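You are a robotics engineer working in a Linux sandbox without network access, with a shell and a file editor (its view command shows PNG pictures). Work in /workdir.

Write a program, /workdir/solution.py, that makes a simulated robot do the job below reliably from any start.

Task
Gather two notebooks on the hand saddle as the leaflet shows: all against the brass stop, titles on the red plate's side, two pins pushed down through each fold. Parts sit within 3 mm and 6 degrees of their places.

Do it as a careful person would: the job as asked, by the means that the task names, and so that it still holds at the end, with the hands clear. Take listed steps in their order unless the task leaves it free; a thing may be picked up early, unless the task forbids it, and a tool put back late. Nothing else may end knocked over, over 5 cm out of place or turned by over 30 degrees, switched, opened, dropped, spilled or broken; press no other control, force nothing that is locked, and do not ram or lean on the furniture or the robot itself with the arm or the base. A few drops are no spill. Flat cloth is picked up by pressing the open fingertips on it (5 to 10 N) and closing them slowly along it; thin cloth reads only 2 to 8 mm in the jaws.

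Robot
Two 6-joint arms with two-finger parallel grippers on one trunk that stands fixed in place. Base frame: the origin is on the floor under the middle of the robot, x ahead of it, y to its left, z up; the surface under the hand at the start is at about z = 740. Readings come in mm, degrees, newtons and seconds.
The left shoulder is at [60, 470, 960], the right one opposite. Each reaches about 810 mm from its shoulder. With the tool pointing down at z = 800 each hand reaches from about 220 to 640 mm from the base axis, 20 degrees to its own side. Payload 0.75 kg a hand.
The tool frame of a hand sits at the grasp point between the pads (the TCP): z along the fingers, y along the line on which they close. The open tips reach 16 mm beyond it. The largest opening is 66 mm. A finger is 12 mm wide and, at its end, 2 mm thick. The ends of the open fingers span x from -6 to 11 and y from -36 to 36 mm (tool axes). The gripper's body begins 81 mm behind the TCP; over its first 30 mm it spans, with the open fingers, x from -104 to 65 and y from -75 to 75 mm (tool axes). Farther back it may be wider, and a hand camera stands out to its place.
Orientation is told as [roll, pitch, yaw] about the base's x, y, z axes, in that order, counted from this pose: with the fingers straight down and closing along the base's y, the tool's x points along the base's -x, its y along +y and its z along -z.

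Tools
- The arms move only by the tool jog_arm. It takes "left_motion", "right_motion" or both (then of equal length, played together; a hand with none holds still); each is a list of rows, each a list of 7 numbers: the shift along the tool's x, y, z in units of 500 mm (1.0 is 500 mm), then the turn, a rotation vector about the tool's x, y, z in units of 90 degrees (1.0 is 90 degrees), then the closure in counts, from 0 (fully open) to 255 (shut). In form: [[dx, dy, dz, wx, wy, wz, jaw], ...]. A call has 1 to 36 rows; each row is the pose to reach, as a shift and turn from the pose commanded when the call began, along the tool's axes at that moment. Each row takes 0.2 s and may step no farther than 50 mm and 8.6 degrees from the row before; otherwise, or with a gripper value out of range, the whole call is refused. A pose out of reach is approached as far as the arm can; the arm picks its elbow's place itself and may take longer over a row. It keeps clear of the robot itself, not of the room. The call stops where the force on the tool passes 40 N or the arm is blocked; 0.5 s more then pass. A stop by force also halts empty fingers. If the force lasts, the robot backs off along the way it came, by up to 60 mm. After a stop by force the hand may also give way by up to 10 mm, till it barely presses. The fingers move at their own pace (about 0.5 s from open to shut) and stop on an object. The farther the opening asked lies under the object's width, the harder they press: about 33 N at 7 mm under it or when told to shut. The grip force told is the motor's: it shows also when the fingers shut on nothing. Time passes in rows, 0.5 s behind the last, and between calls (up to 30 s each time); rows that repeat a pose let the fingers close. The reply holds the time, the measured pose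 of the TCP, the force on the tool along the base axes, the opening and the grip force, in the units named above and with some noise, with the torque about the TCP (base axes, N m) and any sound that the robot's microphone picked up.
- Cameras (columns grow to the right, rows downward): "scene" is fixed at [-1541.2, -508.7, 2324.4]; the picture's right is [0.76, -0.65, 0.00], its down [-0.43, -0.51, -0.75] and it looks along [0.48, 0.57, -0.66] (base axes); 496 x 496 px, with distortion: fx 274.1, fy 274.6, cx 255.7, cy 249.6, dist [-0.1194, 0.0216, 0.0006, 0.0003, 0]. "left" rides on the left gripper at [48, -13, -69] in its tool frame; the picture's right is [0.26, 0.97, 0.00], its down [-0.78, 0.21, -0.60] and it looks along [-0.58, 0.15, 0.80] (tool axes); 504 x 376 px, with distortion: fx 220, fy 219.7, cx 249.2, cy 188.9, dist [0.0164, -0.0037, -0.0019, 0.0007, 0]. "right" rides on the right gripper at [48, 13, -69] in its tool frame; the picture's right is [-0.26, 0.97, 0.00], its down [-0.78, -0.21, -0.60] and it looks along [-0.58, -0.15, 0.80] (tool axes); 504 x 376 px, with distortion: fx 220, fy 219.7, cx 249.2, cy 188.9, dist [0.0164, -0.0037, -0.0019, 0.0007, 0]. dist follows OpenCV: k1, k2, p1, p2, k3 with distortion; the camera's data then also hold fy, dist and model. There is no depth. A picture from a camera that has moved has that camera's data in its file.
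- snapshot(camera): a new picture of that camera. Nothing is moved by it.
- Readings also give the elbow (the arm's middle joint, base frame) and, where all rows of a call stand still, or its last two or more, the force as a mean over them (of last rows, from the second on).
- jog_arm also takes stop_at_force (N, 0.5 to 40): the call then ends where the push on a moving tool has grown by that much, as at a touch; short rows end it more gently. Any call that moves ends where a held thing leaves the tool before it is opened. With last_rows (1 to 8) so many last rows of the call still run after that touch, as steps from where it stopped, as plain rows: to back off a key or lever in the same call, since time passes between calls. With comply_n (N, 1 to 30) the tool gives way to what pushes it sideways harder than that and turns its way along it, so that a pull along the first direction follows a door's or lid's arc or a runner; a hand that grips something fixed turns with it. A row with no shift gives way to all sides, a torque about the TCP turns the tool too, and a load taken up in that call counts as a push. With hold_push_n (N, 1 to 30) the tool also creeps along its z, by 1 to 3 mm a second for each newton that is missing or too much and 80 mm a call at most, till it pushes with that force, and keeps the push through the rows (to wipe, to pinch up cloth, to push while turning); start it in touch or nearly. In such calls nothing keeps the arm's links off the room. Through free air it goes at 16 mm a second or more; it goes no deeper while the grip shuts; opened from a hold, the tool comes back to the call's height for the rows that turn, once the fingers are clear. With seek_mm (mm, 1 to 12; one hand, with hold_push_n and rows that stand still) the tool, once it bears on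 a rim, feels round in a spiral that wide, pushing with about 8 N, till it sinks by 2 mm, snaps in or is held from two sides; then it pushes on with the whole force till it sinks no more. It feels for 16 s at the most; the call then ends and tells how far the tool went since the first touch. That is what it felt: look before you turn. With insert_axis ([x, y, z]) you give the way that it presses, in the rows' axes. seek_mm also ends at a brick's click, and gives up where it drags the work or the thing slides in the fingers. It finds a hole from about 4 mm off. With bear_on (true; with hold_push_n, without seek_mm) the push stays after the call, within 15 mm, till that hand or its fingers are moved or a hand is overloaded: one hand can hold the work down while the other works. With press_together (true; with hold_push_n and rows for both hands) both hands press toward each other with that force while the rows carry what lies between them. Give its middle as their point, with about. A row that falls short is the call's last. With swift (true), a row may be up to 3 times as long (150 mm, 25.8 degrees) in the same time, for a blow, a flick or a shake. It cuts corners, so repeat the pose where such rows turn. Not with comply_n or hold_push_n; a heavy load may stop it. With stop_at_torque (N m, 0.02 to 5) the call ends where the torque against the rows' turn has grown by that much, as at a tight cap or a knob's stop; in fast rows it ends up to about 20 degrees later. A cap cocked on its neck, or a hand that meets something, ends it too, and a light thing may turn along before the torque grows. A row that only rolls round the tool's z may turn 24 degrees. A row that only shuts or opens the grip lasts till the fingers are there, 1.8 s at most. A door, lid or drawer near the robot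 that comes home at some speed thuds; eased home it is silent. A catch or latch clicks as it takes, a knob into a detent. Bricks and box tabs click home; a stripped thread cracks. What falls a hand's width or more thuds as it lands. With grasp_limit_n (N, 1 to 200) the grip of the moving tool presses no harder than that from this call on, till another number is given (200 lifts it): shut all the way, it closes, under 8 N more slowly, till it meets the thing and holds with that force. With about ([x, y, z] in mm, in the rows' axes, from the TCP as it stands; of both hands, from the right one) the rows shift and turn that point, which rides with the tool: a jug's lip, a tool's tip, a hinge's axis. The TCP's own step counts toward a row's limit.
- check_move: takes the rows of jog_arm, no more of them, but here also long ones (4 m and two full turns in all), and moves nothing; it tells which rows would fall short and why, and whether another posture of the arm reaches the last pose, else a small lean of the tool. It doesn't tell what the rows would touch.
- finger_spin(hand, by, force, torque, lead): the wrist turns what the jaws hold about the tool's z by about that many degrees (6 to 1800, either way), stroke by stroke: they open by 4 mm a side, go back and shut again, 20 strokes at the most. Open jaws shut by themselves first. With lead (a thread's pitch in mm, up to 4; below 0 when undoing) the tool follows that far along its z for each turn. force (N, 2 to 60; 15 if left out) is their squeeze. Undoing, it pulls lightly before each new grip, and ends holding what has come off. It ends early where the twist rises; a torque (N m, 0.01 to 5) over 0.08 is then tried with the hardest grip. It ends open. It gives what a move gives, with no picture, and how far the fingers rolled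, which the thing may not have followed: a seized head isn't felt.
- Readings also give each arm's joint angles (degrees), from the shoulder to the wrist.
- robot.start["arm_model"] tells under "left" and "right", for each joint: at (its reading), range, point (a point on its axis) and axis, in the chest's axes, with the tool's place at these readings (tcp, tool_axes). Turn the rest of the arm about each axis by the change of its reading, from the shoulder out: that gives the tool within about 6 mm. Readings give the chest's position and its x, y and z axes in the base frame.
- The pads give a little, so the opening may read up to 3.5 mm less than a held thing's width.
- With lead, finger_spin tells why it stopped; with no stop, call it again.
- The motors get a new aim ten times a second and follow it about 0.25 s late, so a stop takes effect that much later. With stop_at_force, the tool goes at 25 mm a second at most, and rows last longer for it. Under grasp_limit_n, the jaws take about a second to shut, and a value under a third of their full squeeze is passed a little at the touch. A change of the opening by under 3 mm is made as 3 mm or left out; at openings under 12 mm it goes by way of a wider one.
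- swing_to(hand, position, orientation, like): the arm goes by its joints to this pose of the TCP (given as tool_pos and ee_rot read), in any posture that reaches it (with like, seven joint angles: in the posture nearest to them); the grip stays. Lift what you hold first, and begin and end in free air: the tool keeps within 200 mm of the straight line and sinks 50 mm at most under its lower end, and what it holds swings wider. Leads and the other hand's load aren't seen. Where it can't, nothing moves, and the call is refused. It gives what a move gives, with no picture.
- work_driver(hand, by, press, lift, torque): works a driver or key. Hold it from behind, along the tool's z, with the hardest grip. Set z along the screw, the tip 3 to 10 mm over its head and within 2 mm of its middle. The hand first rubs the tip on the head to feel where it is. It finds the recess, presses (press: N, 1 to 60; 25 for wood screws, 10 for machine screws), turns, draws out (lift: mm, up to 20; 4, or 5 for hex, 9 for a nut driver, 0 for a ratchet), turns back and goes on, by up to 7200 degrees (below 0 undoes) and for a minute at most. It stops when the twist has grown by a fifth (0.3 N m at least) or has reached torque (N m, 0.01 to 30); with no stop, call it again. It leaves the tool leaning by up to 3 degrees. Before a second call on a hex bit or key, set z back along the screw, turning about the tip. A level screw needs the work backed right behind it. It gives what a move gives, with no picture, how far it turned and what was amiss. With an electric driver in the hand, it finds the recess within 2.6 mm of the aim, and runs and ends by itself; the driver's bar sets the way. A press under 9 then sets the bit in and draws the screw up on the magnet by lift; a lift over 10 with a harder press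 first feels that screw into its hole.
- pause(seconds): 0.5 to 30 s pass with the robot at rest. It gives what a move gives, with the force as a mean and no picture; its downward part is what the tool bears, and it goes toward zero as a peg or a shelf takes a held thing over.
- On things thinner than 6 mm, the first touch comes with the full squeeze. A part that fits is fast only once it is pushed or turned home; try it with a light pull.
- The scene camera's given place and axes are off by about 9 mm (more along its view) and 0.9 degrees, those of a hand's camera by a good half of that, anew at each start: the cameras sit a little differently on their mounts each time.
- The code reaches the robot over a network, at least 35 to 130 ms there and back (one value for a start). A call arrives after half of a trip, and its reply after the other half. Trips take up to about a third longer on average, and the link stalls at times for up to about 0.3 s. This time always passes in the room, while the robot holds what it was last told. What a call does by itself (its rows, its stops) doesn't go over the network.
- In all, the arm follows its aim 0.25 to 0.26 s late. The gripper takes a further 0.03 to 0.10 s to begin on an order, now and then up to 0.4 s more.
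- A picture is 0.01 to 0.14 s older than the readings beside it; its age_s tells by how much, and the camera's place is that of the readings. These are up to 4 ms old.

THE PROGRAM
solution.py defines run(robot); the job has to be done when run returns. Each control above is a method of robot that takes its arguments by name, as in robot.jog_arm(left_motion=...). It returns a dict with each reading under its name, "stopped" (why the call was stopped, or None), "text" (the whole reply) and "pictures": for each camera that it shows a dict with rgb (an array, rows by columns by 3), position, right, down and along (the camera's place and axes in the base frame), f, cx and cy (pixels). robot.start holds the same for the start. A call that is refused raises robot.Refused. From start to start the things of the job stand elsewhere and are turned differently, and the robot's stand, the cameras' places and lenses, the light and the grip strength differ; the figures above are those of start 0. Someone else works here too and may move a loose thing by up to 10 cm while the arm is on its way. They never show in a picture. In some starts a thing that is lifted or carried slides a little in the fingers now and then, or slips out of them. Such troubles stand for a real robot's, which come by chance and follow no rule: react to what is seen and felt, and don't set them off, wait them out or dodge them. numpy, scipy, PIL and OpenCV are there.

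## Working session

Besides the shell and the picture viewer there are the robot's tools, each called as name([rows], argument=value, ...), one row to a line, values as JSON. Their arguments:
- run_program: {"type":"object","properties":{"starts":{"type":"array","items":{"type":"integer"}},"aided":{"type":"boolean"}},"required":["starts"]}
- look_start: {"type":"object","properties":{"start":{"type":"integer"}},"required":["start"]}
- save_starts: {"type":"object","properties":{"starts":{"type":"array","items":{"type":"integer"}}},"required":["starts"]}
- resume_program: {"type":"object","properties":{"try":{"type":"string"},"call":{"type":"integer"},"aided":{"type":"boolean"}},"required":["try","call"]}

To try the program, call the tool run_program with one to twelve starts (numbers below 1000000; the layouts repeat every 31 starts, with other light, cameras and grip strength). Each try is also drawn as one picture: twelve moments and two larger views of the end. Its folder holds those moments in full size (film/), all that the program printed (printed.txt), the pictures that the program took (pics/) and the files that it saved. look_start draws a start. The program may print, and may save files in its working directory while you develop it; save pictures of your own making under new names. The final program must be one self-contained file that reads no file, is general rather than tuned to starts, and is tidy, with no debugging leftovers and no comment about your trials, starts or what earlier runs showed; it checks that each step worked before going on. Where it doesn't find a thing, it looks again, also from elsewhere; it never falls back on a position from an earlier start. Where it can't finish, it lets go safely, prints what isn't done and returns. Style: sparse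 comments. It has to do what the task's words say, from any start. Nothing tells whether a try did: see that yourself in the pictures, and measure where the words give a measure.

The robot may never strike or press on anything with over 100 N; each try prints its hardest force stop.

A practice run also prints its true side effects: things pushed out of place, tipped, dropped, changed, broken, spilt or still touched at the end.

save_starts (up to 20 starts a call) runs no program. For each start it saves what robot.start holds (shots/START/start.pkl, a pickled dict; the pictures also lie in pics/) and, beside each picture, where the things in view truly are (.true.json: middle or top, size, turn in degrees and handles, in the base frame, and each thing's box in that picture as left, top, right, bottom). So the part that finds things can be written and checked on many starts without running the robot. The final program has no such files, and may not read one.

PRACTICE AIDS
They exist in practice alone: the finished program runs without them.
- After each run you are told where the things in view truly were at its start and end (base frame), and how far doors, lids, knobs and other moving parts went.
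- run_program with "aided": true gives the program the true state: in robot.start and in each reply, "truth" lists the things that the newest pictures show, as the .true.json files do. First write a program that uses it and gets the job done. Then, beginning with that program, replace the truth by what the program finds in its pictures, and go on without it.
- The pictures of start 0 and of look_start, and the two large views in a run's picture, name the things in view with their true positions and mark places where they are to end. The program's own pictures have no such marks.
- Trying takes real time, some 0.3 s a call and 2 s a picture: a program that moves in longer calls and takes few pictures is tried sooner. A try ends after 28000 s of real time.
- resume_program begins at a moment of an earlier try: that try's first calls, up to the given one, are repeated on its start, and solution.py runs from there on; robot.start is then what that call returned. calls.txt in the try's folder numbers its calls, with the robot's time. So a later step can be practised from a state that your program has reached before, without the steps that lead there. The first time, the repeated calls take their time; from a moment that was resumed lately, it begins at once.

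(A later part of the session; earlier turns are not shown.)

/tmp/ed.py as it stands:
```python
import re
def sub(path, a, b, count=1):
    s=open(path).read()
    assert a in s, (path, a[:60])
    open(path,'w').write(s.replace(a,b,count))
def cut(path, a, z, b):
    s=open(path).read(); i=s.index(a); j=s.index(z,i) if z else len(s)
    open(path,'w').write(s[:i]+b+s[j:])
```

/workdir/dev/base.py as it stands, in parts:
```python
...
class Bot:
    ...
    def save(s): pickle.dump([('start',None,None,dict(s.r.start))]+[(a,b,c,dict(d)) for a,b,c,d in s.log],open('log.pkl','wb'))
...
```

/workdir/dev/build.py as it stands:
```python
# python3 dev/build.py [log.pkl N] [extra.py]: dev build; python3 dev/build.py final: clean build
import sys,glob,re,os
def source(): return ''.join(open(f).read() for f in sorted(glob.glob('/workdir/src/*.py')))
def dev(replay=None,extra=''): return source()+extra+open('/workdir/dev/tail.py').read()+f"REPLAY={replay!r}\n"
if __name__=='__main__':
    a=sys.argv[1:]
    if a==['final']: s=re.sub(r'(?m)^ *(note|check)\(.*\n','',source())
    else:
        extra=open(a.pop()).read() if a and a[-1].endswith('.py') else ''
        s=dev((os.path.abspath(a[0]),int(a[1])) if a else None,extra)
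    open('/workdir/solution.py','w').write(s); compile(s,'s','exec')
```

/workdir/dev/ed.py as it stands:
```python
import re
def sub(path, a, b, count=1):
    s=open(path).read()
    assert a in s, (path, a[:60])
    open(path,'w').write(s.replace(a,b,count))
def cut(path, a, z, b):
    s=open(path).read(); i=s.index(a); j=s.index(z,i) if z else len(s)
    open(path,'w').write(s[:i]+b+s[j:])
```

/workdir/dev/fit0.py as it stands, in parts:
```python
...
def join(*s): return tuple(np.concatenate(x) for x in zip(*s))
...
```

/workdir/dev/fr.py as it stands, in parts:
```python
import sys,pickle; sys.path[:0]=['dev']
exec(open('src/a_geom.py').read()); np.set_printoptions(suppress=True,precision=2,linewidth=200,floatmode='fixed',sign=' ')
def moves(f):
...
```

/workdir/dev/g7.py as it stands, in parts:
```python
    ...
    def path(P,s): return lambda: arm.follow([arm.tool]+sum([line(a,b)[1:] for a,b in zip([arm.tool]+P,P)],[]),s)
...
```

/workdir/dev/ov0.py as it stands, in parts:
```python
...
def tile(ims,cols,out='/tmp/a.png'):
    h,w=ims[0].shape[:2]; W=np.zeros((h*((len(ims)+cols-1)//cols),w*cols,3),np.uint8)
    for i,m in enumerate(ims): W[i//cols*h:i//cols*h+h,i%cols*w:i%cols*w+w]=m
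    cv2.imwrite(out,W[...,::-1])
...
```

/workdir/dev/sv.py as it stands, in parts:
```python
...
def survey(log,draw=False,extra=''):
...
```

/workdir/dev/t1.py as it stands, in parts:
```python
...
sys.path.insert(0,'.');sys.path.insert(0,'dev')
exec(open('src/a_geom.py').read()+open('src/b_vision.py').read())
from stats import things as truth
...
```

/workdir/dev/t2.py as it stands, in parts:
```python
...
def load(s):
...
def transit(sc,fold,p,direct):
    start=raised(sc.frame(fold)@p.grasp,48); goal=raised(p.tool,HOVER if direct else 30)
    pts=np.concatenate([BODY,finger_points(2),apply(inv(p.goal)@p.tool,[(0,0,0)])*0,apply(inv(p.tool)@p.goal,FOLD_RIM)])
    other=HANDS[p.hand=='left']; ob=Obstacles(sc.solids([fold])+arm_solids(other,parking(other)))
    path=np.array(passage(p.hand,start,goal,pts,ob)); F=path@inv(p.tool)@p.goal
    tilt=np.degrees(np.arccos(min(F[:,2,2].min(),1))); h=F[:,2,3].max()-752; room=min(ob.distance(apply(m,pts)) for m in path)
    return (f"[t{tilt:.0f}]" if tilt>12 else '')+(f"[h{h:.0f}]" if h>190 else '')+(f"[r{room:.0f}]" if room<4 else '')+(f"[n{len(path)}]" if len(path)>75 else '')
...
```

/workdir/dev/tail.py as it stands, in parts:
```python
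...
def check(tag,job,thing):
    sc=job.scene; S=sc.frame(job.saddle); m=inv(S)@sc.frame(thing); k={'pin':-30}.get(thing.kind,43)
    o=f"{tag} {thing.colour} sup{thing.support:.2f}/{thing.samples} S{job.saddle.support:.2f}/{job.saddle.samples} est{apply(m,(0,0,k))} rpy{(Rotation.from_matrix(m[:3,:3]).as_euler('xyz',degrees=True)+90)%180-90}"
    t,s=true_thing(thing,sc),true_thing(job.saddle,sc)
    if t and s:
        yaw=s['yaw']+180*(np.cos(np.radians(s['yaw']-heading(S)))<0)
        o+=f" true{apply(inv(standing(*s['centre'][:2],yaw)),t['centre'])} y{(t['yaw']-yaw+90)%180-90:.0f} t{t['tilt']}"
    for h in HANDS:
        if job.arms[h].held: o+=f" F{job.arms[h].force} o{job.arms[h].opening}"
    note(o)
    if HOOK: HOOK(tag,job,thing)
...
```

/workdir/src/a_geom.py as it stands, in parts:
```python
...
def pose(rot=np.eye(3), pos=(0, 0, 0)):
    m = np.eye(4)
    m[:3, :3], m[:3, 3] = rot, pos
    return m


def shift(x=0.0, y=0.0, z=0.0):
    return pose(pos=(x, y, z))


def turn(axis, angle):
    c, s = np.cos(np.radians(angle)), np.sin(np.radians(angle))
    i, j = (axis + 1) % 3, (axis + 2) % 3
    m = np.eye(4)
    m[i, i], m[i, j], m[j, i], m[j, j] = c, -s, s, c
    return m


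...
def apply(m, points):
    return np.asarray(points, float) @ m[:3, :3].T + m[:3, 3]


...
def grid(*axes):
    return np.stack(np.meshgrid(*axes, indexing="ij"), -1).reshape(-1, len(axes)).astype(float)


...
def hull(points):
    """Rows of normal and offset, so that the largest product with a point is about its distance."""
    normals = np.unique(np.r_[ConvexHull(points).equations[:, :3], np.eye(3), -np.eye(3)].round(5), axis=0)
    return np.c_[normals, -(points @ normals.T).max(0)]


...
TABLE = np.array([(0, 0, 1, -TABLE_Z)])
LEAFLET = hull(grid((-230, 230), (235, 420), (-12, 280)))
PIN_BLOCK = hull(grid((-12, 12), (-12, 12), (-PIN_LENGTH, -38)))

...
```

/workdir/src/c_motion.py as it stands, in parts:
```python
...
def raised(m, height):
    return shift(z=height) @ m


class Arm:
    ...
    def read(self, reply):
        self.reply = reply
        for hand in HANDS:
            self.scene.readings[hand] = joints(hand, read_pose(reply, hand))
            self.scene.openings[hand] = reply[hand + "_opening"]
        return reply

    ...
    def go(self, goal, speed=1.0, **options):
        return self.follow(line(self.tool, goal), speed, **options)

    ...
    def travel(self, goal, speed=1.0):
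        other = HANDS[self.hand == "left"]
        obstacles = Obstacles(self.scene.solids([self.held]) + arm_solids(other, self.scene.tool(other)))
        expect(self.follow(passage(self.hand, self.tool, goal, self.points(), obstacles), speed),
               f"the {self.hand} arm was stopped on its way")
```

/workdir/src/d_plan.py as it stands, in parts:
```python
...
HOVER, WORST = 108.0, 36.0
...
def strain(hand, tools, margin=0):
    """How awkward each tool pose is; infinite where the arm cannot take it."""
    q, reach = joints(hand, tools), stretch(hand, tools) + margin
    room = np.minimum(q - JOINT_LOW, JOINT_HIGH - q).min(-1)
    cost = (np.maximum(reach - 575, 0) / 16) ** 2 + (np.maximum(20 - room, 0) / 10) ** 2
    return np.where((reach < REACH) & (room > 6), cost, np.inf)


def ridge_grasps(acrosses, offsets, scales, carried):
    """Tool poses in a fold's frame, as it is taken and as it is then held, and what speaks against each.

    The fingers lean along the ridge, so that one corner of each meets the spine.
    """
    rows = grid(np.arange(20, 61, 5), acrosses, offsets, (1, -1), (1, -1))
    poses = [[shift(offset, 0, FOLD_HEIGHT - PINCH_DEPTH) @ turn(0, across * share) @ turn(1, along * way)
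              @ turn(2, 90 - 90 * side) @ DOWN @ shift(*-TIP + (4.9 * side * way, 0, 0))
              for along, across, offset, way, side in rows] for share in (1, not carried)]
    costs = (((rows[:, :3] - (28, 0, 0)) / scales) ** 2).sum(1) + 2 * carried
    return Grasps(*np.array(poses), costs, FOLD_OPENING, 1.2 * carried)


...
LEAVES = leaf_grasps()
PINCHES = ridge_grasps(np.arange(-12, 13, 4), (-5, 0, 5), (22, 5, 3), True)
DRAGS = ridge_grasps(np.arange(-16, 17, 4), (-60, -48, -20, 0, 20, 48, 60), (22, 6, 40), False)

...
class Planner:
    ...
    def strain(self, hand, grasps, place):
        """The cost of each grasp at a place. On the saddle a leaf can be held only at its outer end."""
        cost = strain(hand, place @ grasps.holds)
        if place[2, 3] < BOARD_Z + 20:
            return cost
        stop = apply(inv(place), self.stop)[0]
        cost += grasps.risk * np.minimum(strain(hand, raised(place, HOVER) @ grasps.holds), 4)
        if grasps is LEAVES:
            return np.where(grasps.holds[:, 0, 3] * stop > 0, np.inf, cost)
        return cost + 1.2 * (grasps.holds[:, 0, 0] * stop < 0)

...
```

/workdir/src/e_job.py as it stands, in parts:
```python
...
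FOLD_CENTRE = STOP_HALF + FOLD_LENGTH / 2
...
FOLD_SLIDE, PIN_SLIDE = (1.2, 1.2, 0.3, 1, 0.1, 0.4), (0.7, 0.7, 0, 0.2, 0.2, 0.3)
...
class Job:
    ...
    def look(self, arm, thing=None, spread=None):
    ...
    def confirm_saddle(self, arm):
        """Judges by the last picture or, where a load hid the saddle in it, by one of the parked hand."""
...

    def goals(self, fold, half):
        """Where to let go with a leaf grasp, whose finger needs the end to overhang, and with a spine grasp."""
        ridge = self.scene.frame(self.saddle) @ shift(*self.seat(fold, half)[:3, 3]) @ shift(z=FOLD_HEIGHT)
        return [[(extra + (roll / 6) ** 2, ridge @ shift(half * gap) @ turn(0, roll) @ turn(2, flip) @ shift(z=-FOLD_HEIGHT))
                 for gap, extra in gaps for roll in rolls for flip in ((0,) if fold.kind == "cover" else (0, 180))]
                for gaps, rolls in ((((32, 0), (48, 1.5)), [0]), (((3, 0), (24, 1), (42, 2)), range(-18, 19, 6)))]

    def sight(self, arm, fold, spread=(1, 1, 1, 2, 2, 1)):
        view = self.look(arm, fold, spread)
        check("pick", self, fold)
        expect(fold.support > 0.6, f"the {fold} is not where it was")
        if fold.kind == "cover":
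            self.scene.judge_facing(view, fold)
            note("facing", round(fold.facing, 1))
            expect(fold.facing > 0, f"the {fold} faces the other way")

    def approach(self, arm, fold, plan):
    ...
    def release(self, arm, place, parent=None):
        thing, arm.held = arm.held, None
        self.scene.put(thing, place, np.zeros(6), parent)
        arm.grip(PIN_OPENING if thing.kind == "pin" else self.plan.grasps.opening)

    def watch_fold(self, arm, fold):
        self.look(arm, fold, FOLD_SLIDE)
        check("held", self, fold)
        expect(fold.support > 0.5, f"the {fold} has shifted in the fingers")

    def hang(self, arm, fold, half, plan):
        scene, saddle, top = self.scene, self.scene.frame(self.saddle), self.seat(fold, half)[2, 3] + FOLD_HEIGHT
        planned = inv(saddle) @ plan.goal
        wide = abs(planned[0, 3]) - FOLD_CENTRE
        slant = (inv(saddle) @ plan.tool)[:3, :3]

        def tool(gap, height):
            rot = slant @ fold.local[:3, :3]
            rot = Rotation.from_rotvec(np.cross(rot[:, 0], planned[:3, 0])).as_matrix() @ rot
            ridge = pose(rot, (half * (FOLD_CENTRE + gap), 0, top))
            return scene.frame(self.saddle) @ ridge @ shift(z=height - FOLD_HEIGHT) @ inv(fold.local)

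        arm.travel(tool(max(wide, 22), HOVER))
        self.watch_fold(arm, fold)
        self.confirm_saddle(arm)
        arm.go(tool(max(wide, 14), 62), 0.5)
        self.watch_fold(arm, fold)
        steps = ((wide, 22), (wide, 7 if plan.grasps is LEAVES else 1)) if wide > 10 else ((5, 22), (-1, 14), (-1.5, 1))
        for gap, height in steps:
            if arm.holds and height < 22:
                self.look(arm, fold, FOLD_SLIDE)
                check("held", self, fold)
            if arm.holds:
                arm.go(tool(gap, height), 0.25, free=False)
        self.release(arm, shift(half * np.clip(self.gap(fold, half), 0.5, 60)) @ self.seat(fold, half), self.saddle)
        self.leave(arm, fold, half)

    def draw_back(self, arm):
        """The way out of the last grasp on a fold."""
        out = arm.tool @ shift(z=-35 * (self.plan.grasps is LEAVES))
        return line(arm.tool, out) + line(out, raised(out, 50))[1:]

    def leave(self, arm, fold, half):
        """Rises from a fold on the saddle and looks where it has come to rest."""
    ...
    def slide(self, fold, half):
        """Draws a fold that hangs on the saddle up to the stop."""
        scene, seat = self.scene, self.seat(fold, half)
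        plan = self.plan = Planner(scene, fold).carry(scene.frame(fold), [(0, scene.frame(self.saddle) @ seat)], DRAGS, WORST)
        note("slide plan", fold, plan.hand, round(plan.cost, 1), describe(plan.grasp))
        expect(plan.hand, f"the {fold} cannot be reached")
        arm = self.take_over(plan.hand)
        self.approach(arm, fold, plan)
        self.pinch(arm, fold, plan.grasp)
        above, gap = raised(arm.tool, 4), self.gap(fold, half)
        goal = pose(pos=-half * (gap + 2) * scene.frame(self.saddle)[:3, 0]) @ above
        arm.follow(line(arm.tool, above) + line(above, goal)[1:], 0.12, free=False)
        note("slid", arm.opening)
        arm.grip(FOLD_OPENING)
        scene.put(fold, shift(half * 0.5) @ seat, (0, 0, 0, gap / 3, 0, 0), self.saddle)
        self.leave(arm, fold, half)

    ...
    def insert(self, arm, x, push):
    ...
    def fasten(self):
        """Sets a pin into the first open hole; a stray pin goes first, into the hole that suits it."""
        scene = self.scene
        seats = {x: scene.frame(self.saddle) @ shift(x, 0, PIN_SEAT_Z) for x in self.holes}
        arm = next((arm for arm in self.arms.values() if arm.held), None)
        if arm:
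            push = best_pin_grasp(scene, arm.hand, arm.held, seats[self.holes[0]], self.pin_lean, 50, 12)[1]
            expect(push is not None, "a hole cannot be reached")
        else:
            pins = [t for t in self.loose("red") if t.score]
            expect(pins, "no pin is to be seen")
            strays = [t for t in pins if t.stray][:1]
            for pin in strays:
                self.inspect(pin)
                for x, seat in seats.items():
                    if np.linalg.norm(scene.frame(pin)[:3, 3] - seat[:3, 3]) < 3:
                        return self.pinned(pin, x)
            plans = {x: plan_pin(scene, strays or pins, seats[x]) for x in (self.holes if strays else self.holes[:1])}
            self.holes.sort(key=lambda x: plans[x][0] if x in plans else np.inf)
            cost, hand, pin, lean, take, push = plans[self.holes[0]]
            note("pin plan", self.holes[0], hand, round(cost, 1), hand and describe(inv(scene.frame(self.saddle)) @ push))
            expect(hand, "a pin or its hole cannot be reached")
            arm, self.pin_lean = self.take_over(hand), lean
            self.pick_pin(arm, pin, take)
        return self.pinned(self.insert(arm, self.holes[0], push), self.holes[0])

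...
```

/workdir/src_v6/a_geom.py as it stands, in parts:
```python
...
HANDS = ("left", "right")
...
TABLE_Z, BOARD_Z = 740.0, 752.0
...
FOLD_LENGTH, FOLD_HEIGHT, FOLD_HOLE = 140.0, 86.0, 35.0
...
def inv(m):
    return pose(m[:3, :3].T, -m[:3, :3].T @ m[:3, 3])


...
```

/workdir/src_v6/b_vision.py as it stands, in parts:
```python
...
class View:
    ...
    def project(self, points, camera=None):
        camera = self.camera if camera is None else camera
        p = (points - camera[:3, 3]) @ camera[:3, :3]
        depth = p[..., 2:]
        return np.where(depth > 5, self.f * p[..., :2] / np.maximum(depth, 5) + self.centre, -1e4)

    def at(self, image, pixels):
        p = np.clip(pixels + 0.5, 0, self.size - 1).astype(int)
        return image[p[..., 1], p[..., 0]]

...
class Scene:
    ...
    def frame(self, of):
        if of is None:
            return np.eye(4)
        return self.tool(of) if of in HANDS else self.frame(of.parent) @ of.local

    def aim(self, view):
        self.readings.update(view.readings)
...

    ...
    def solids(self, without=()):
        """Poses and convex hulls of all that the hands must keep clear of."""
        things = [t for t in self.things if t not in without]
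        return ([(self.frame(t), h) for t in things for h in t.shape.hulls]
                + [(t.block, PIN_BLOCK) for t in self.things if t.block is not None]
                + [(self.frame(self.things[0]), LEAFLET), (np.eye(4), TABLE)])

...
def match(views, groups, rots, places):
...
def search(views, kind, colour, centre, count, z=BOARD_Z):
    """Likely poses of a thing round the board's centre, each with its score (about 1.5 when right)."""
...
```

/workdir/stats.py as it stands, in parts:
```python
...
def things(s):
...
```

```bash
cd /workdir; cat dev/sv.py | head -40; python3 - <<'E'
import json
for c in ('scene','left','right'):
    d=json.load(open(f'shots/1/pics/000_{c}.true.json')); print(c,[k for k in d if k!='things'],sorted({x['name'] for x in d['things']}))
E
```

```text
# survey replay: python3 dev/sv.py log.pkl [draw] -> errors against the truth of the start
import sys,pickle; sys.path[:0]=['/workdir','/workdir/dev']
import build; from ov0 import tile
from stats import things as truth
def survey(log,draw=False,extra=''):
    G={}; exec(build.dev((log,10**6),extra),G); np=G['np']; cv2=G['cv2']; G['note']=lambda *a:None
    views=[]; sn=G['Arm'].snap
    def snap(a): v=sn(a); views.append(v); return v
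    G['Arm'].snap=snap
    G['REC']=rec=G['Recorder'](None,pickle.load(open(log,'rb')),10**6); job=G['Job'](rec)
    try: job.arms["right"].swing(G["parking"]("right")); job.survey()
    except G['EndOfLog']: print('end of log')
    except G['Trouble'] as e: print('Trouble',e)
    sc=job.scene; s=int(log.split('start')[1].split('/')[0]); th=truth(s%31); o=[]
    for t in sc.things:
        ctr=G['apply'](t.local,(0,0,{'saddle':72,'pin':-30,'board':5}.get(t.kind,43)))
        tt=min([x for x in th if x['name'].endswith(t.kind) and (t.kind in('saddle','board') or t.colour in x['name'])],key=lambda x:np.linalg.norm(x['centre']-ctr))
        sco=getattr(t,'score',0); per=360 if t.kind in('saddle','cover') else 180
        o.append(f"{t.colour[0]}{sco:.1f}({np.linalg.norm(ctr-tt['centre']):.0f};{(G['heading'](t.local)-tt['yaw']+per/2)%per-per/2:.0f})" if t.kind!='pin' else f"r{sco:.1f}({np.linalg.norm(ctr-tt['centre']):.0f})")
    print(s,' '.join(o),[round(t.facing,1) for t in sc.things if t.kind in('saddle','cover')])
    if draw:
        ims=[]; print(sc.errors['left'][:6],sc.errors['right'][:6],sc.wood)
        for v in views:
            sc.aim(v); P=sc.outline(v,sc.things).points; im=(v.image*(0.6+0.4*v.clear[...,None])).astype(np.uint8)
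            for a in v.project(P): cv2.circle(im,tuple(((a+.5)*16-8).astype(int)),10,(255,0,255),-1,cv2.LINE_AA,4)
            ims.append(np.ascontiguousarray(im[::-1,::-1]))
        tile(ims,3)
    return G,job,views
if __name__=='__main__':
    d=sys.argv[-1]=='draw'
    for f in sys.argv[1:len(sys.argv)-d]: survey(f,d)
scene ['time_s'] ['blue folded section', 'gathering board', 'gathering saddle', 'purple folded cover', 'red register pin', 'teal folded cover', 'white folded section', 'yellow folded section']
left ['time_s'] ['blue folded section', 'gathering board', 'gathering saddle', 'purple folded cover', 'red register pin', 'teal folded cover', 'white folded section', 'yellow folded section']
right ['time_s'] ['blue folded section', 'gathering board', 'gathering saddle', 'purple folded cover', 'red register pin', 'teal folded cover', 'white folded section', 'yellow folded section']
```

```bash
cd /workdir; cat > /tmp/y.py <<'E'
import sys; sys.path[:0]=['/workdir','/workdir/dev']
from sv import *
ims=[]
for run,ks in (('034_start11',(1,2,5)),('034_start6',(1,5,6))):
    G,job,views=survey(f'runs/{run}/log.pkl'); np=G['np']; cv2=G['cv2']; sc=job.scene; B=sc.frame(job.board)
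    C=G['grid']((-230,230),(235,420),(-12,280))
    for k in ks:
        v=views[k]; sc.aim(v); im=v.image.astype(np.uint8).copy()
        for i in range(8):
            for j in range(i):
                if (C[i]!=C[j]).sum()==1:
                    for a in v.project(G['apply'](B,np.linspace(C[i],C[j],40))): cv2.circle(im,tuple(a.astype(int)),1,(255,0,255),-1)
        ims.append(np.ascontiguousarray(im[::-1,::-1]))
tile(ims,3)
E
OMP_NUM_THREADS=1 python3 /tmp/y.py
```

```text
11 w0.0(5;-0) s1.5(6;-0) w1.5(5;-0) w1.6(7;-0) y1.6(3;-0) y1.6(7;-1) b1.6(2;-0) b1.6(8;-0) t1.5(5;-0) p1.4(4;-1) r1.5(6) r1.5(4) r1.5(3) r1.5(4) [3.5, 1.4, 1.9]
6 w0.0(5;-0) s1.5(6;-1) w1.6(6;-0) w1.6(6;-0) y1.6(4;-1) y1.5(7;-1) b1.6(4;-0) b1.5(7;-0) t1.6(4;-1) p1.4(6;-0) r1.5(4) r1.5(7) r1.5(5) r1.5(8) [3.0, 2.5, 2.5]
```

View /tmp/a.png

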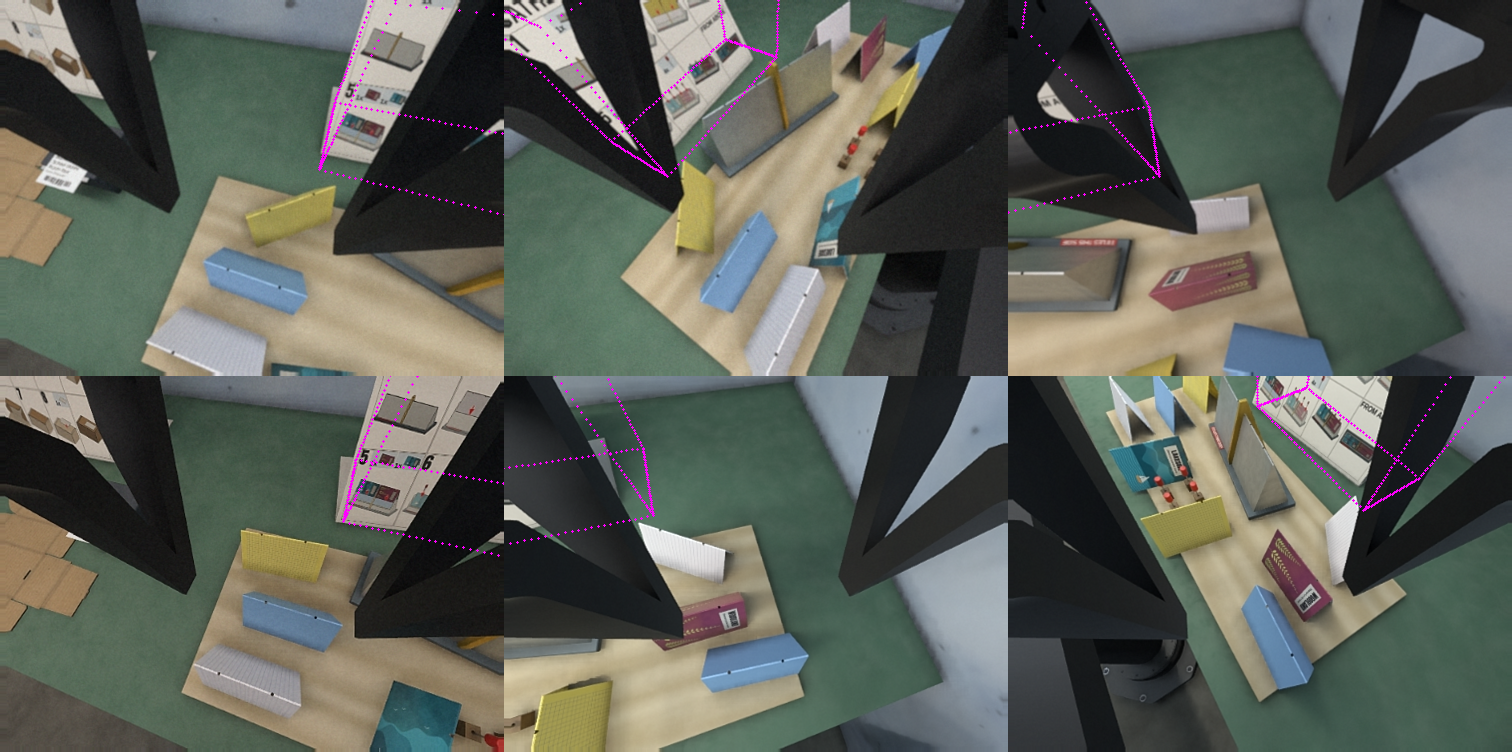

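```bash
cd /workdir; cat > /tmp/y.py <<'E'
import sys,glob; sys.path[:0]=['/workdir','/workdir/dev']
from sv import *
for run in ('034_start11','034_start6','034_start3','034_start10','029_start17','029_start5','028_start1'):
    try: G,job,views=survey(f'runs/{run}/log.pkl')
    except BaseException as e: print(run,repr(e)); continue
    np=G['np']; cv2=G['cv2']; sc=job.scene; B=sc.frame(job.board)
    for v in views:
        sc.aim(v); t=v.tone-v.wood; v.maps['paper']=(G['ramp'](t[...,2],-45,-25)*G['ramp'](t[...,1],4,10)).astype(np.float32)
    def pts(T,u,w):
        x,y,yaw,lean,hw=T.T[:,:,None]; a=np.radians(lean); c,s=np.cos(np.radians(yaw)),np.sin(np.radians(yaw))
        lx=u[0]*hw+u[1]; ly=w*np.sin(a); 
        return G['apply'](B,np.stack([x+c*lx-s*ly,y+s*lx+c*ly,-10+w*np.cos(a)+0*lx],-1))
    W=np.linspace(20,260,25); side=np.r_[np.ones(25),-np.ones(25)]; U=np.linspace(-.9,.9,25)
    def score(T):
        tot=0
        for sg in(1,-1):
            P=np.concatenate([pts(T,(side,-sg*side*4),np.r_[W,W]),pts(T,(U,0*U),np.full(25,sg*5.))],1)
            for v in views:
                p=v.project(P); tot=tot+sg*v.at(v.maps['paper'],p)*v.at(v.clear,p)
        return tot.sum(1)
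    r=[G['climb'](score,(0,260,0,l,215),(20,20,3,6,15),12,1500) for l in(10,25)]
    b=max(r,key=lambda x:x[1]); print('   ',b[0].round(),round(b[1]))
E
OMP_NUM_THREADS=1 python3 /tmp/y.py | grep '^ '
```

```text
    [-28.0 278.0   1.0  28.0 211.0] 182
    [-36.0 248.0   6.0  30.0 213.0] 184
    [-75.0 261.0  -2.0  22.0 153.0] 146
    [  1.0 267.0  -3.0  30.0 212.0] 237
    [ 85.0 235.0  -1.0  30.0 212.0] 199
    [ 58.0 287.0  -5.0  29.0 213.0] 189
    [ 54.0 261.0   6.0  29.0 213.0] 153
```

```bash
cd /workdir; cat > /tmp/y.py <<'E'
import sys,glob; sys.path[:0]=['/workdir','/workdir/dev']
from sv import *
ims=[]
for run in ('034_start11','034_start6','034_start3','034_start10','029_start17','029_start5','028_start1','034_start4'):
    G,job,views=survey(f'runs/{run}/log.pkl')
    np=G['np']; cv2=G['cv2']; sc=job.scene; B=sc.frame(job.board)
    X,Y=np.meshgrid(np.arange(-900,900,3.),np.arange(520,-330,-3.)); P=G['apply'](B,np.stack([X,Y,0*X-12],-1)); acc=np.zeros(X.shape+(3,)); wt=np.zeros(X.shape)+1e-9
    for v in views:
        sc.aim(v); p=v.project(P); w=v.at(v.clear,p)*(300/np.linalg.norm(P-v.camera[:3,3],axis=-1))**16; acc+=w[...,None]*v.at(v.image,p); wt+=w
    im=(acc/wt[...,None]).astype(np.uint8)
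    for x in(-600,600): im[:,(x+900)//3]=(255,0,255)
    im[(520+240)//3]=(255,0,255); ims.append(im)
from PIL import Image
Image.fromarray(np.concatenate([np.concatenate(ims[k:k+2],1) for k in range(0,8,2)])).save('/tmp/a.png')
E
OMP_NUM_THREADS=1 python3 /tmp/y.py >/dev/null
```

```text
(no output)
```

View /tmp/a.png

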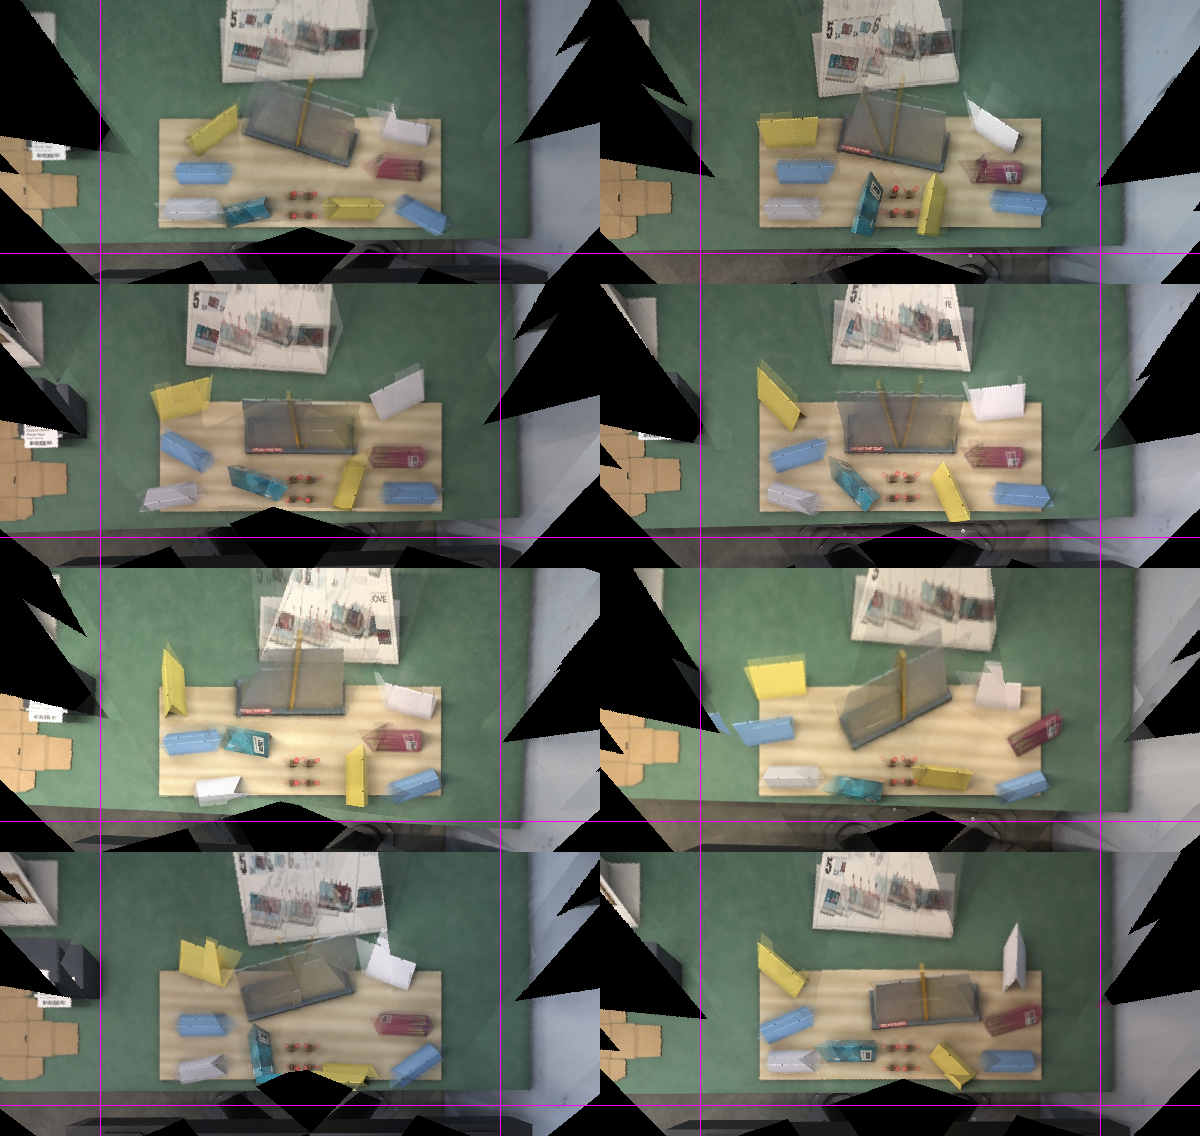

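```bash
cd /workdir; python3 - <<'E'
from PIL import Image
ims=[]
for s in (0,2,5,9):
    im=Image.open(f'shots/{s}/pics/000_scene.png').convert('RGB'); print(im.size)
    import json,numpy as np
    d=json.load(open(f'shots/{s}/pics/000_scene.json')); R=np.array([d['right'],d['down'],d['along']]); p=R@(np.array([200,0,900])-d['position']); c=d['f']*p[:2]/p[2]+[d['cx'],d['cy']]; r=d['f']*800/p[2]
    print(np.round(d['position']),round(r)); ims.append(im.crop((int(c[0]-r),int(c[1]-r),int(c[0]+r),int(c[1]+r))).resize((480,480),Image.LANCZOS))
o=Image.new('RGB',(960,960)); [o.paste(im,(480*(k%2),480*(k//2))) for k,im in enumerate(ims)]; o.save('/tmp/a.png')
E
```

```text
(496, 496)
[-1541.  -509.  2324.] 105
(496, 496)
[-523. 2486. 2189.] 82
(496, 496)
[-600. 2431. 2262.] 85
(496, 496)
[-997. 3425. 1895.] 91
```

View /tmp/a.png

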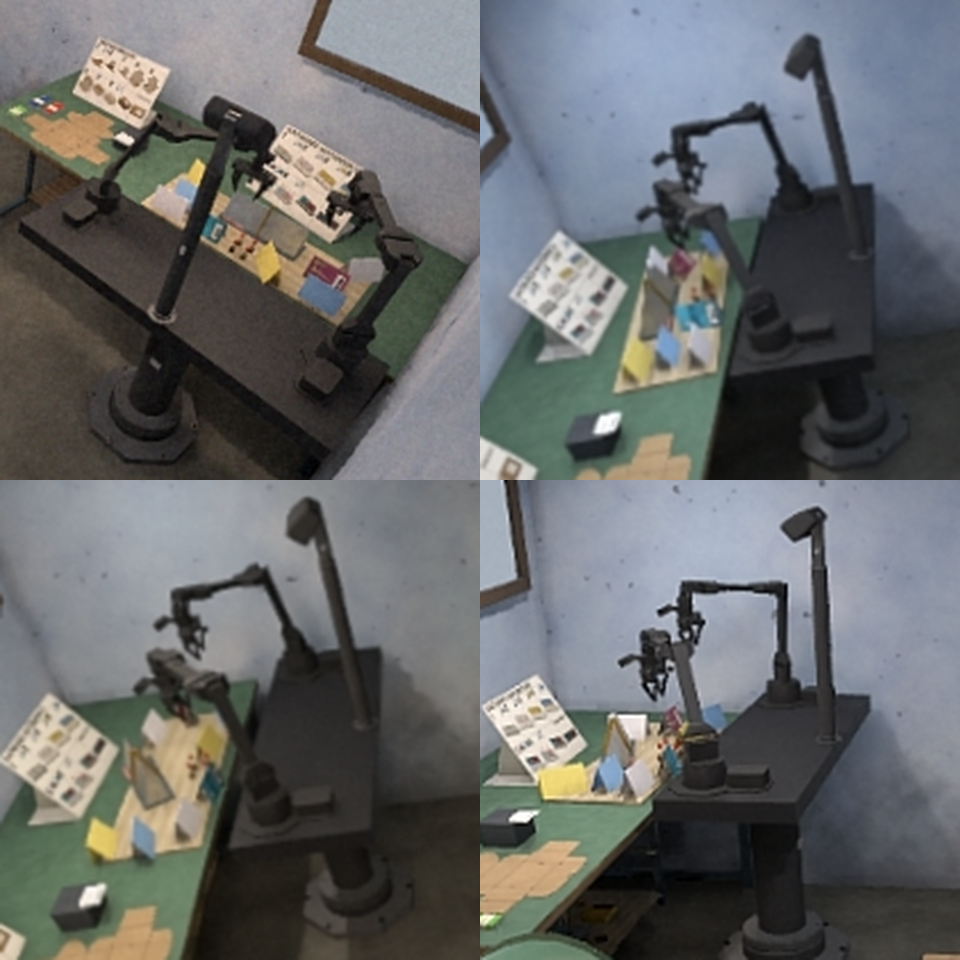

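```bash
cd /workdir; cat > /tmp/x.py <<'E'
import sys; sys.path.insert(0,'dev')
from ed import *
sub('src/a_geom.py','''LEAFLET = hull(grid((-230, 230), (235, 420), (-12, 280)))
''','''LEAFLET = hull(np.r_[grid((-300, 300), (220, 520), [-12]), grid((-300, 300), (365, 520), [280])])
AROUND_BOARD = [LEAFLET, hull(grid((-900, -585), (-20, 520), (-12, 280))), np.array([(-1, 0, 0, 640)])]
ROBOT = [hull(grid((-300, 180), (-650, 650), (740, 840)))] + [hull(grid((0, 130), (400 * s, 540 * s), (840, 1000))) for s in (1, -1)]
''')
sub('src/b_vision.py','''[(self.frame(self.things[0]), LEAFLET), (np.eye(4), TABLE)])''','''[(self.frame(self.things[0]), h) for h in AROUND_BOARD] + [(np.eye(4), h) for h in ROBOT + [TABLE]])''')
E
python3 /tmp/x.py; (OMP_NUM_THREADS=1 timeout 560 python3 dev/t2.py $(seq 0 2 30) > /tmp/e.txt 2>&1 &  OMP_NUM_THREADS=1 timeout 560 python3 dev/t2.py $(seq 1 2 30) > /tmp/o.txt 2>&1; wait); cat /tmp/e.txt /tmp/o.txt | sort -n
```

```text
0 wR*5>60>R2 wL3 yL3 yR*6 bR2 bL1 tL1 pR1 8s
1 wR1 wL3 yL*16 yR*8>107>R4 bR2 bL1 pR5>161>L4 tL*8>94>R4[n80] 46s
2 wR2 wL3 yL2 yR*5>15>R3 bR3 bL1 tL*5 pR1 13s
3 wR*9 wL2 yL*6 yR*6 bR1 bL2 tL2>128>L1 pR1 13s
4 wR6 wL2 yL5 yR*5 bR2 bL2 tL1 pR1 5s
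5 wL*22[t15][h192](r12) wR*9>206>L4 yL*11 yL*20[t16][h192](r12) bR16>282>L*15(r6) bL5 pR5>213>L5 tL*18(r6) 74s
6 wR3 wL4s7 yL2s7 yR7 bR2 bL2s7 tL5s7 pR1 8s
7 wR*5[r-2]>69>R1 wL2 yL4 yR*5 bR2 bL1 tL*6 pR1>27>R1 14s
8 wR*6>61>R2 wL2 yL3 yR*7(r6) bR2 bL1 tL1 pR2>77>R2 16s
9 wR*6>100>R2s4 wL4 yL*8 yR*7>65>R4s4 bR3>19>R2s4 bL1 tL2>142>L2 pR2s4 39s
10 wR4 wL2 yL*6>41>L2 yR*6[n78] bR2 bL1 tL3 pR1 9s
11 wR4 wL5s4 yL*4>4>L2s4 yR*5 bR3 bL2s5 pR5>134>L4[n80]s5 tL5>28>L2>125>R2 42s
12 wR*5>20>R2 wL*6 yL2 yR*7[n79] bR2 bL1 tL1 pR1 15s
13 wR*9 wL2 yL3 yR*5 bR2 bL2 pR4>137>L4[n85] tL5>41>R4[n81] 25s
14 wFAIL wL6s7 yL*24[t19](r12)s7 yR*11>24>R7sinf bR7sinf bL3s7 tL3s7 pR4sinf 42s
15 wR4 wL2 yL*5>74>L2 yR*5 bR3 bL2 tL*5>38>L2 pR1 8s
16 wR*6 wL2 yL*6 yR*5 bR2 bL2 tL*4>17>L1 pR2>56>R1 18s
17 wR2s6 wL3 yL*5>81>L1 yR*5>69>R3s6 bR2s6 bL2 tL1 pR2s6 12s
18 wFAIL wL2 yL*7 yL*29[t21][h196](r18) bL*31[t21][h196](r18) bR6>170>L*5 pR3>225>L2 tL*30[t21][h196](r18) 78s
19 wR2 wL*6 yL*4 yL*6 bR2 bL1 pR3>209>L2[n82] tL3[n96]>338>R2 22s
20 wR*5>60>R2 wL2 yL*6 yR*5 bR2 bL1 tL2 pR1 8s
21 wR5 wL3 yL4 yR*5 bR1 bL1 tL1 pR2 4s
22 wR*5>55>R2 wL2 yL4 yR3[n78] bR2 bL2 tL2>79>L1 pR1 11s
23 wR6 wL2 yL*5>63>L2 yR*6>25>R3 bR2 bL2 tL*5 pR1 25s
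24 wR*6 wL5s4 yL5s4 yR*5 bR2 bL4s4 pR6>261>L5s4 tL*8>59>R5 34s
25 wR2 wL4 yL*6 yR5 bR2 bL4 tL1 pR1 11s
26 wR*7 wL4 yL2 yR*4 bR3 bL3 pR5>107>L4 tL4>46>R3[n80] 18s
27 wR1 wL2 yL1 yR*6(r6) bR2 bL1 tL*4>30>L1 pR1 8s
28 wR*4>17>R2 wL4 yL1[r-1] yR*5 bR1 bL1 tL1 pR1 6s
29 wR2 wL2 yL*5>80>L1 yR*6[n76] bR2 bL2 tL*4>23>L1 pR1 13s
30 wR*4>37>R2 wL3 yL*5>50>L2 yR*5 bR2 bL1 tL4 pR2>50>R1 18s
```

```bash
cd /workdir; cat > /tmp/x.py <<'E'
import sys; sys.path.insert(0,'dev')
from ed import *
J='src/e_job.py'
cut(J,'    def goals(self','    def sight(','''    def goals(self, fold, half):
        """Where to let go with a leaf grasp, whose finger needs the end to overhang, and with a spine grasp.

        For the sake of reach the fold may be rolled; a rolled leaf is let go from higher up.
        """
        def goal(gap, roll, pivot, rise, flip):
            return seat @ shift(half * gap, 0, pivot + rise) @ turn(0, roll) @ turn(2, flip) @ shift(z=-pivot)

        seat = self.scene.frame(self.saddle) @ shift(*self.seat(fold, half)[:3, 3])
        flips = (0,) if fold.kind == "cover" else (0, 180)
        return ([(extra + (roll / 10) ** 2, goal(gap, roll, 25, 7 + 1.5 * abs(roll), flip))
                 for gap, extra in ((32, 0), (48, 1.5)) for roll in range(-24, 25, 8) for flip in flips],
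                [(extra + (roll / 6) ** 2, goal(gap, roll, FOLD_HEIGHT, 0, flip))
                 for gap, extra in ((3, 0), (24, 1), (42, 2)) for roll in range(-18, 19, 6) for flip in flips])

''')
cut(J,'    def hang(self','    def draw_back(','''    def hang(self, arm, fold, half, plan):
        saddle = self.scene.frame(self.saddle)
        planned, slant = inv(saddle) @ plan.goal, (inv(saddle) @ plan.tool)[:3, :3]
        wide, top = abs(planned[0, 3]) - FOLD_CENTRE, apply(planned, (0, 0, FOLD_HEIGHT))
        hover = self.seat(fold, half)[2, 3] + HOVER - planned[2, 3]

        def tool(gap, height):
            rot = slant @ fold.local[:3, :3]
            rot = Rotation.from_rotvec(np.cross(rot[:, 0], planned[:3, 0])).as_matrix() @ rot
            ridge = pose(rot, top + (half * (gap - wide), 0, height))
            return self.scene.frame(self.saddle) @ ridge @ shift(z=-FOLD_HEIGHT) @ inv(fold.local)

        arm.travel(tool(max(wide, 22), hover))
        self.watch_fold(arm, fold)
        self.confirm_saddle(arm)
        arm.go(tool(max(wide, 14), hover / 2), 0.5)
        self.watch_fold(arm, fold)
        steps = ((wide, 16), (wide, 1)) if wide > 10 else ((5, 22), (-1, 14), (-1.5, 1))
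        for number, (gap, height) in enumerate(steps):
            if arm.holds and number:
                self.look(arm, fold, FOLD_SLIDE)
                check("held", self, fold)
            if arm.holds:
                arm.go(tool(gap, height), 0.25, free=False)
        self.release(arm, shift(half * np.clip(self.gap(fold, half), 0.5, 60)) @ self.seat(fold, half), self.saddle)
        self.leave(arm, fold, half)

''')
P='src/d_plan.py'
sub(P,"strain(hand, raised(place, HOVER) @ grasps.holds)","strain(hand, raised(place, BOARD_Z + 50 + HOVER - place[2, 3]) @ grasps.holds)")
sub(P,"def ridge_grasps(acrosses, offsets, scales, carried):","def ridge_grasps(alongs, acrosses, offsets, scales, carried):")
sub(P,"grid(np.arange(20, 61, 5), acrosses,","grid(alongs, acrosses,")
sub(P,"PINCHES = ridge_grasps(","PINCHES = ridge_grasps(np.arange(20, 61, 5), ")
sub(P,"DRAGS = ridge_grasps(np.arange(-16, 17, 4), (-60, -48, -20, 0, 20, 48, 60)","DRAGS = ridge_grasps(np.arange(20, 71, 5), np.arange(-20, 21, 4), (-64, -50, -20, 0, 20, 50, 64)")
sub('dev/tail.py','''    for h in HANDS:
        if job.arms[h].held:''','''    if t and thing.parent in HANDS: o+=f" hand{apply(inv(sc.tool(thing.parent)),t['centre'])}"
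    for h in HANDS:
        if job.arms[h].held:''')
sub('dev/t2.py','raised(p.tool,HOVER if direct else 30)','raised(p.tool,752+47+HOVER-p.goal[2,3] if direct else 30)')
E
python3 /tmp/x.py; cat > dev/s.py <<'E'
# digest: python3 dev/s.py RUN... ; one line per run
import sys,re,numpy as np,glob
def vec(s,k):
    m=re.search(k+r'\[([^]]*)\]',s); return np.array(m.group(1).split(),float) if m else None
def digest(run,limit=700):
    o=[]; first=None; last=None
    for l in open(f'runs/{run}/notes.txt'):
        m=re.match(r'\[(\d+)\] (.*)',l)
        if not m:
            if 'Error' in l: o.append(l.strip())
            continue
        n,t=m.groups(); w=t.split()
        if w[0]=='plan': o.append(f"|{n} {w[1][0]}{w[4][0].upper()}{'*' if w[7]=='SPINE' else ''}{float(w[5]):.0f}{'' if w[6]=='True' else '>'}"); first=None
        elif t.startswith('pin plan'): o.append(f"|{n} P{w[3][0].upper()}{float(w[4]):.0f}"); first=None
        elif t.startswith('slide plan'): o.append('s')
        elif w[0]=='pinch': o.append('.')
        elif w[0]=='held' and vec(t,'hand') is not None:
            h=vec(t,'hand')
            if first is not None and np.linalg.norm(h-first)>2.5: o.append(f" ~{np.linalg.norm(h-first):.0f}")
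            first=h
        elif w[0]=='left':
            e,r=vec(t,'est'),vec(t,'true')
            if r is not None and (np.abs(e-r).max()>1.8 or 75.5<abs(r[0])<95): o.append(f"({abs(e[0])-74:.1f}/{abs(r[0])-74:.1f})")
            elif r is None and 75<abs(e[0])<95: o.append(f"({abs(e[0])-74:.1f})")
        elif w[0]=='TROUBLE': o.append(f" !{n} "+' '.join(x for x in w[1:] if x!='the')+'!')
        elif w[0]=='STOPPED': o.append(f" {'LEFT' if 'left the tool' in t else 'STOP'}{n}")
        elif w[0] in('MISS','ASTRAY','REFUSED'): o.append(' '+w[0])
        elif w[0]=='survey' and int(n)>20: o.append('$')
        elif w[0]=='passage': o.append(f" pass{float(w[1]):.0f}")
        elif w[0]=='cpu': o.append(f" END{n} cpu{w[1]}")
    s=''.join(o); return s if len(s)<limit else s[:limit]+'...'
if __name__=='__main__':
    for a in sys.argv[1:]:
        for d in sorted(glob.glob(f'runs/{a}*'),key=lambda d:int(d.split('start')[1])) if '_' not in a else ['runs/'+a]:
            r=d[5:]; print(r,digest(r),'::',open(d+'/printed.txt').read().strip().replace('\n',' / ')[-200:])
E
(OMP_NUM_THREADS=1 timeout 560 python3 dev/t2.py 14 5 > /tmp/e.txt 2>&1 &  OMP_NUM_THREADS=1 timeout 560 python3 dev/t2.py 18 7 > /tmp/o.txt 2>&1; wait); cat /tmp/e.txt /tmp/o.txt | sort -n; python3 dev/build.py
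```

```text
5 wL*22[t15][h192](r12) wR*9>206>L4 yL*11 yL*20[t16](r12) bR16>282>L*15(r6) bL5 pR5>213>L5 tL*18(r6) 81s
7 wR*5[r-2]>69>R1 wL2 yL4 yR*5 bR2 bL1 tL*6[n76] pR2>27>R1 15s
14 wFAIL wL2(r8)s7 yL*24[t19](r12)s7 yR*8>24>R4(r8)s18 bR4(r8)s19 bL2(r8)s7 tL2(r8)s7 pR3(r8)s19 43s
18 wR9[t24](r24)s9 wL2 yL*5>53>L2(r8) yR*12>46>R9[t24](r24)s9 bR9[t24](r24)s8 bL2 pR3>225>L2[n80] tL11[n86]>343>R9[t24](r24)s8 59s
```

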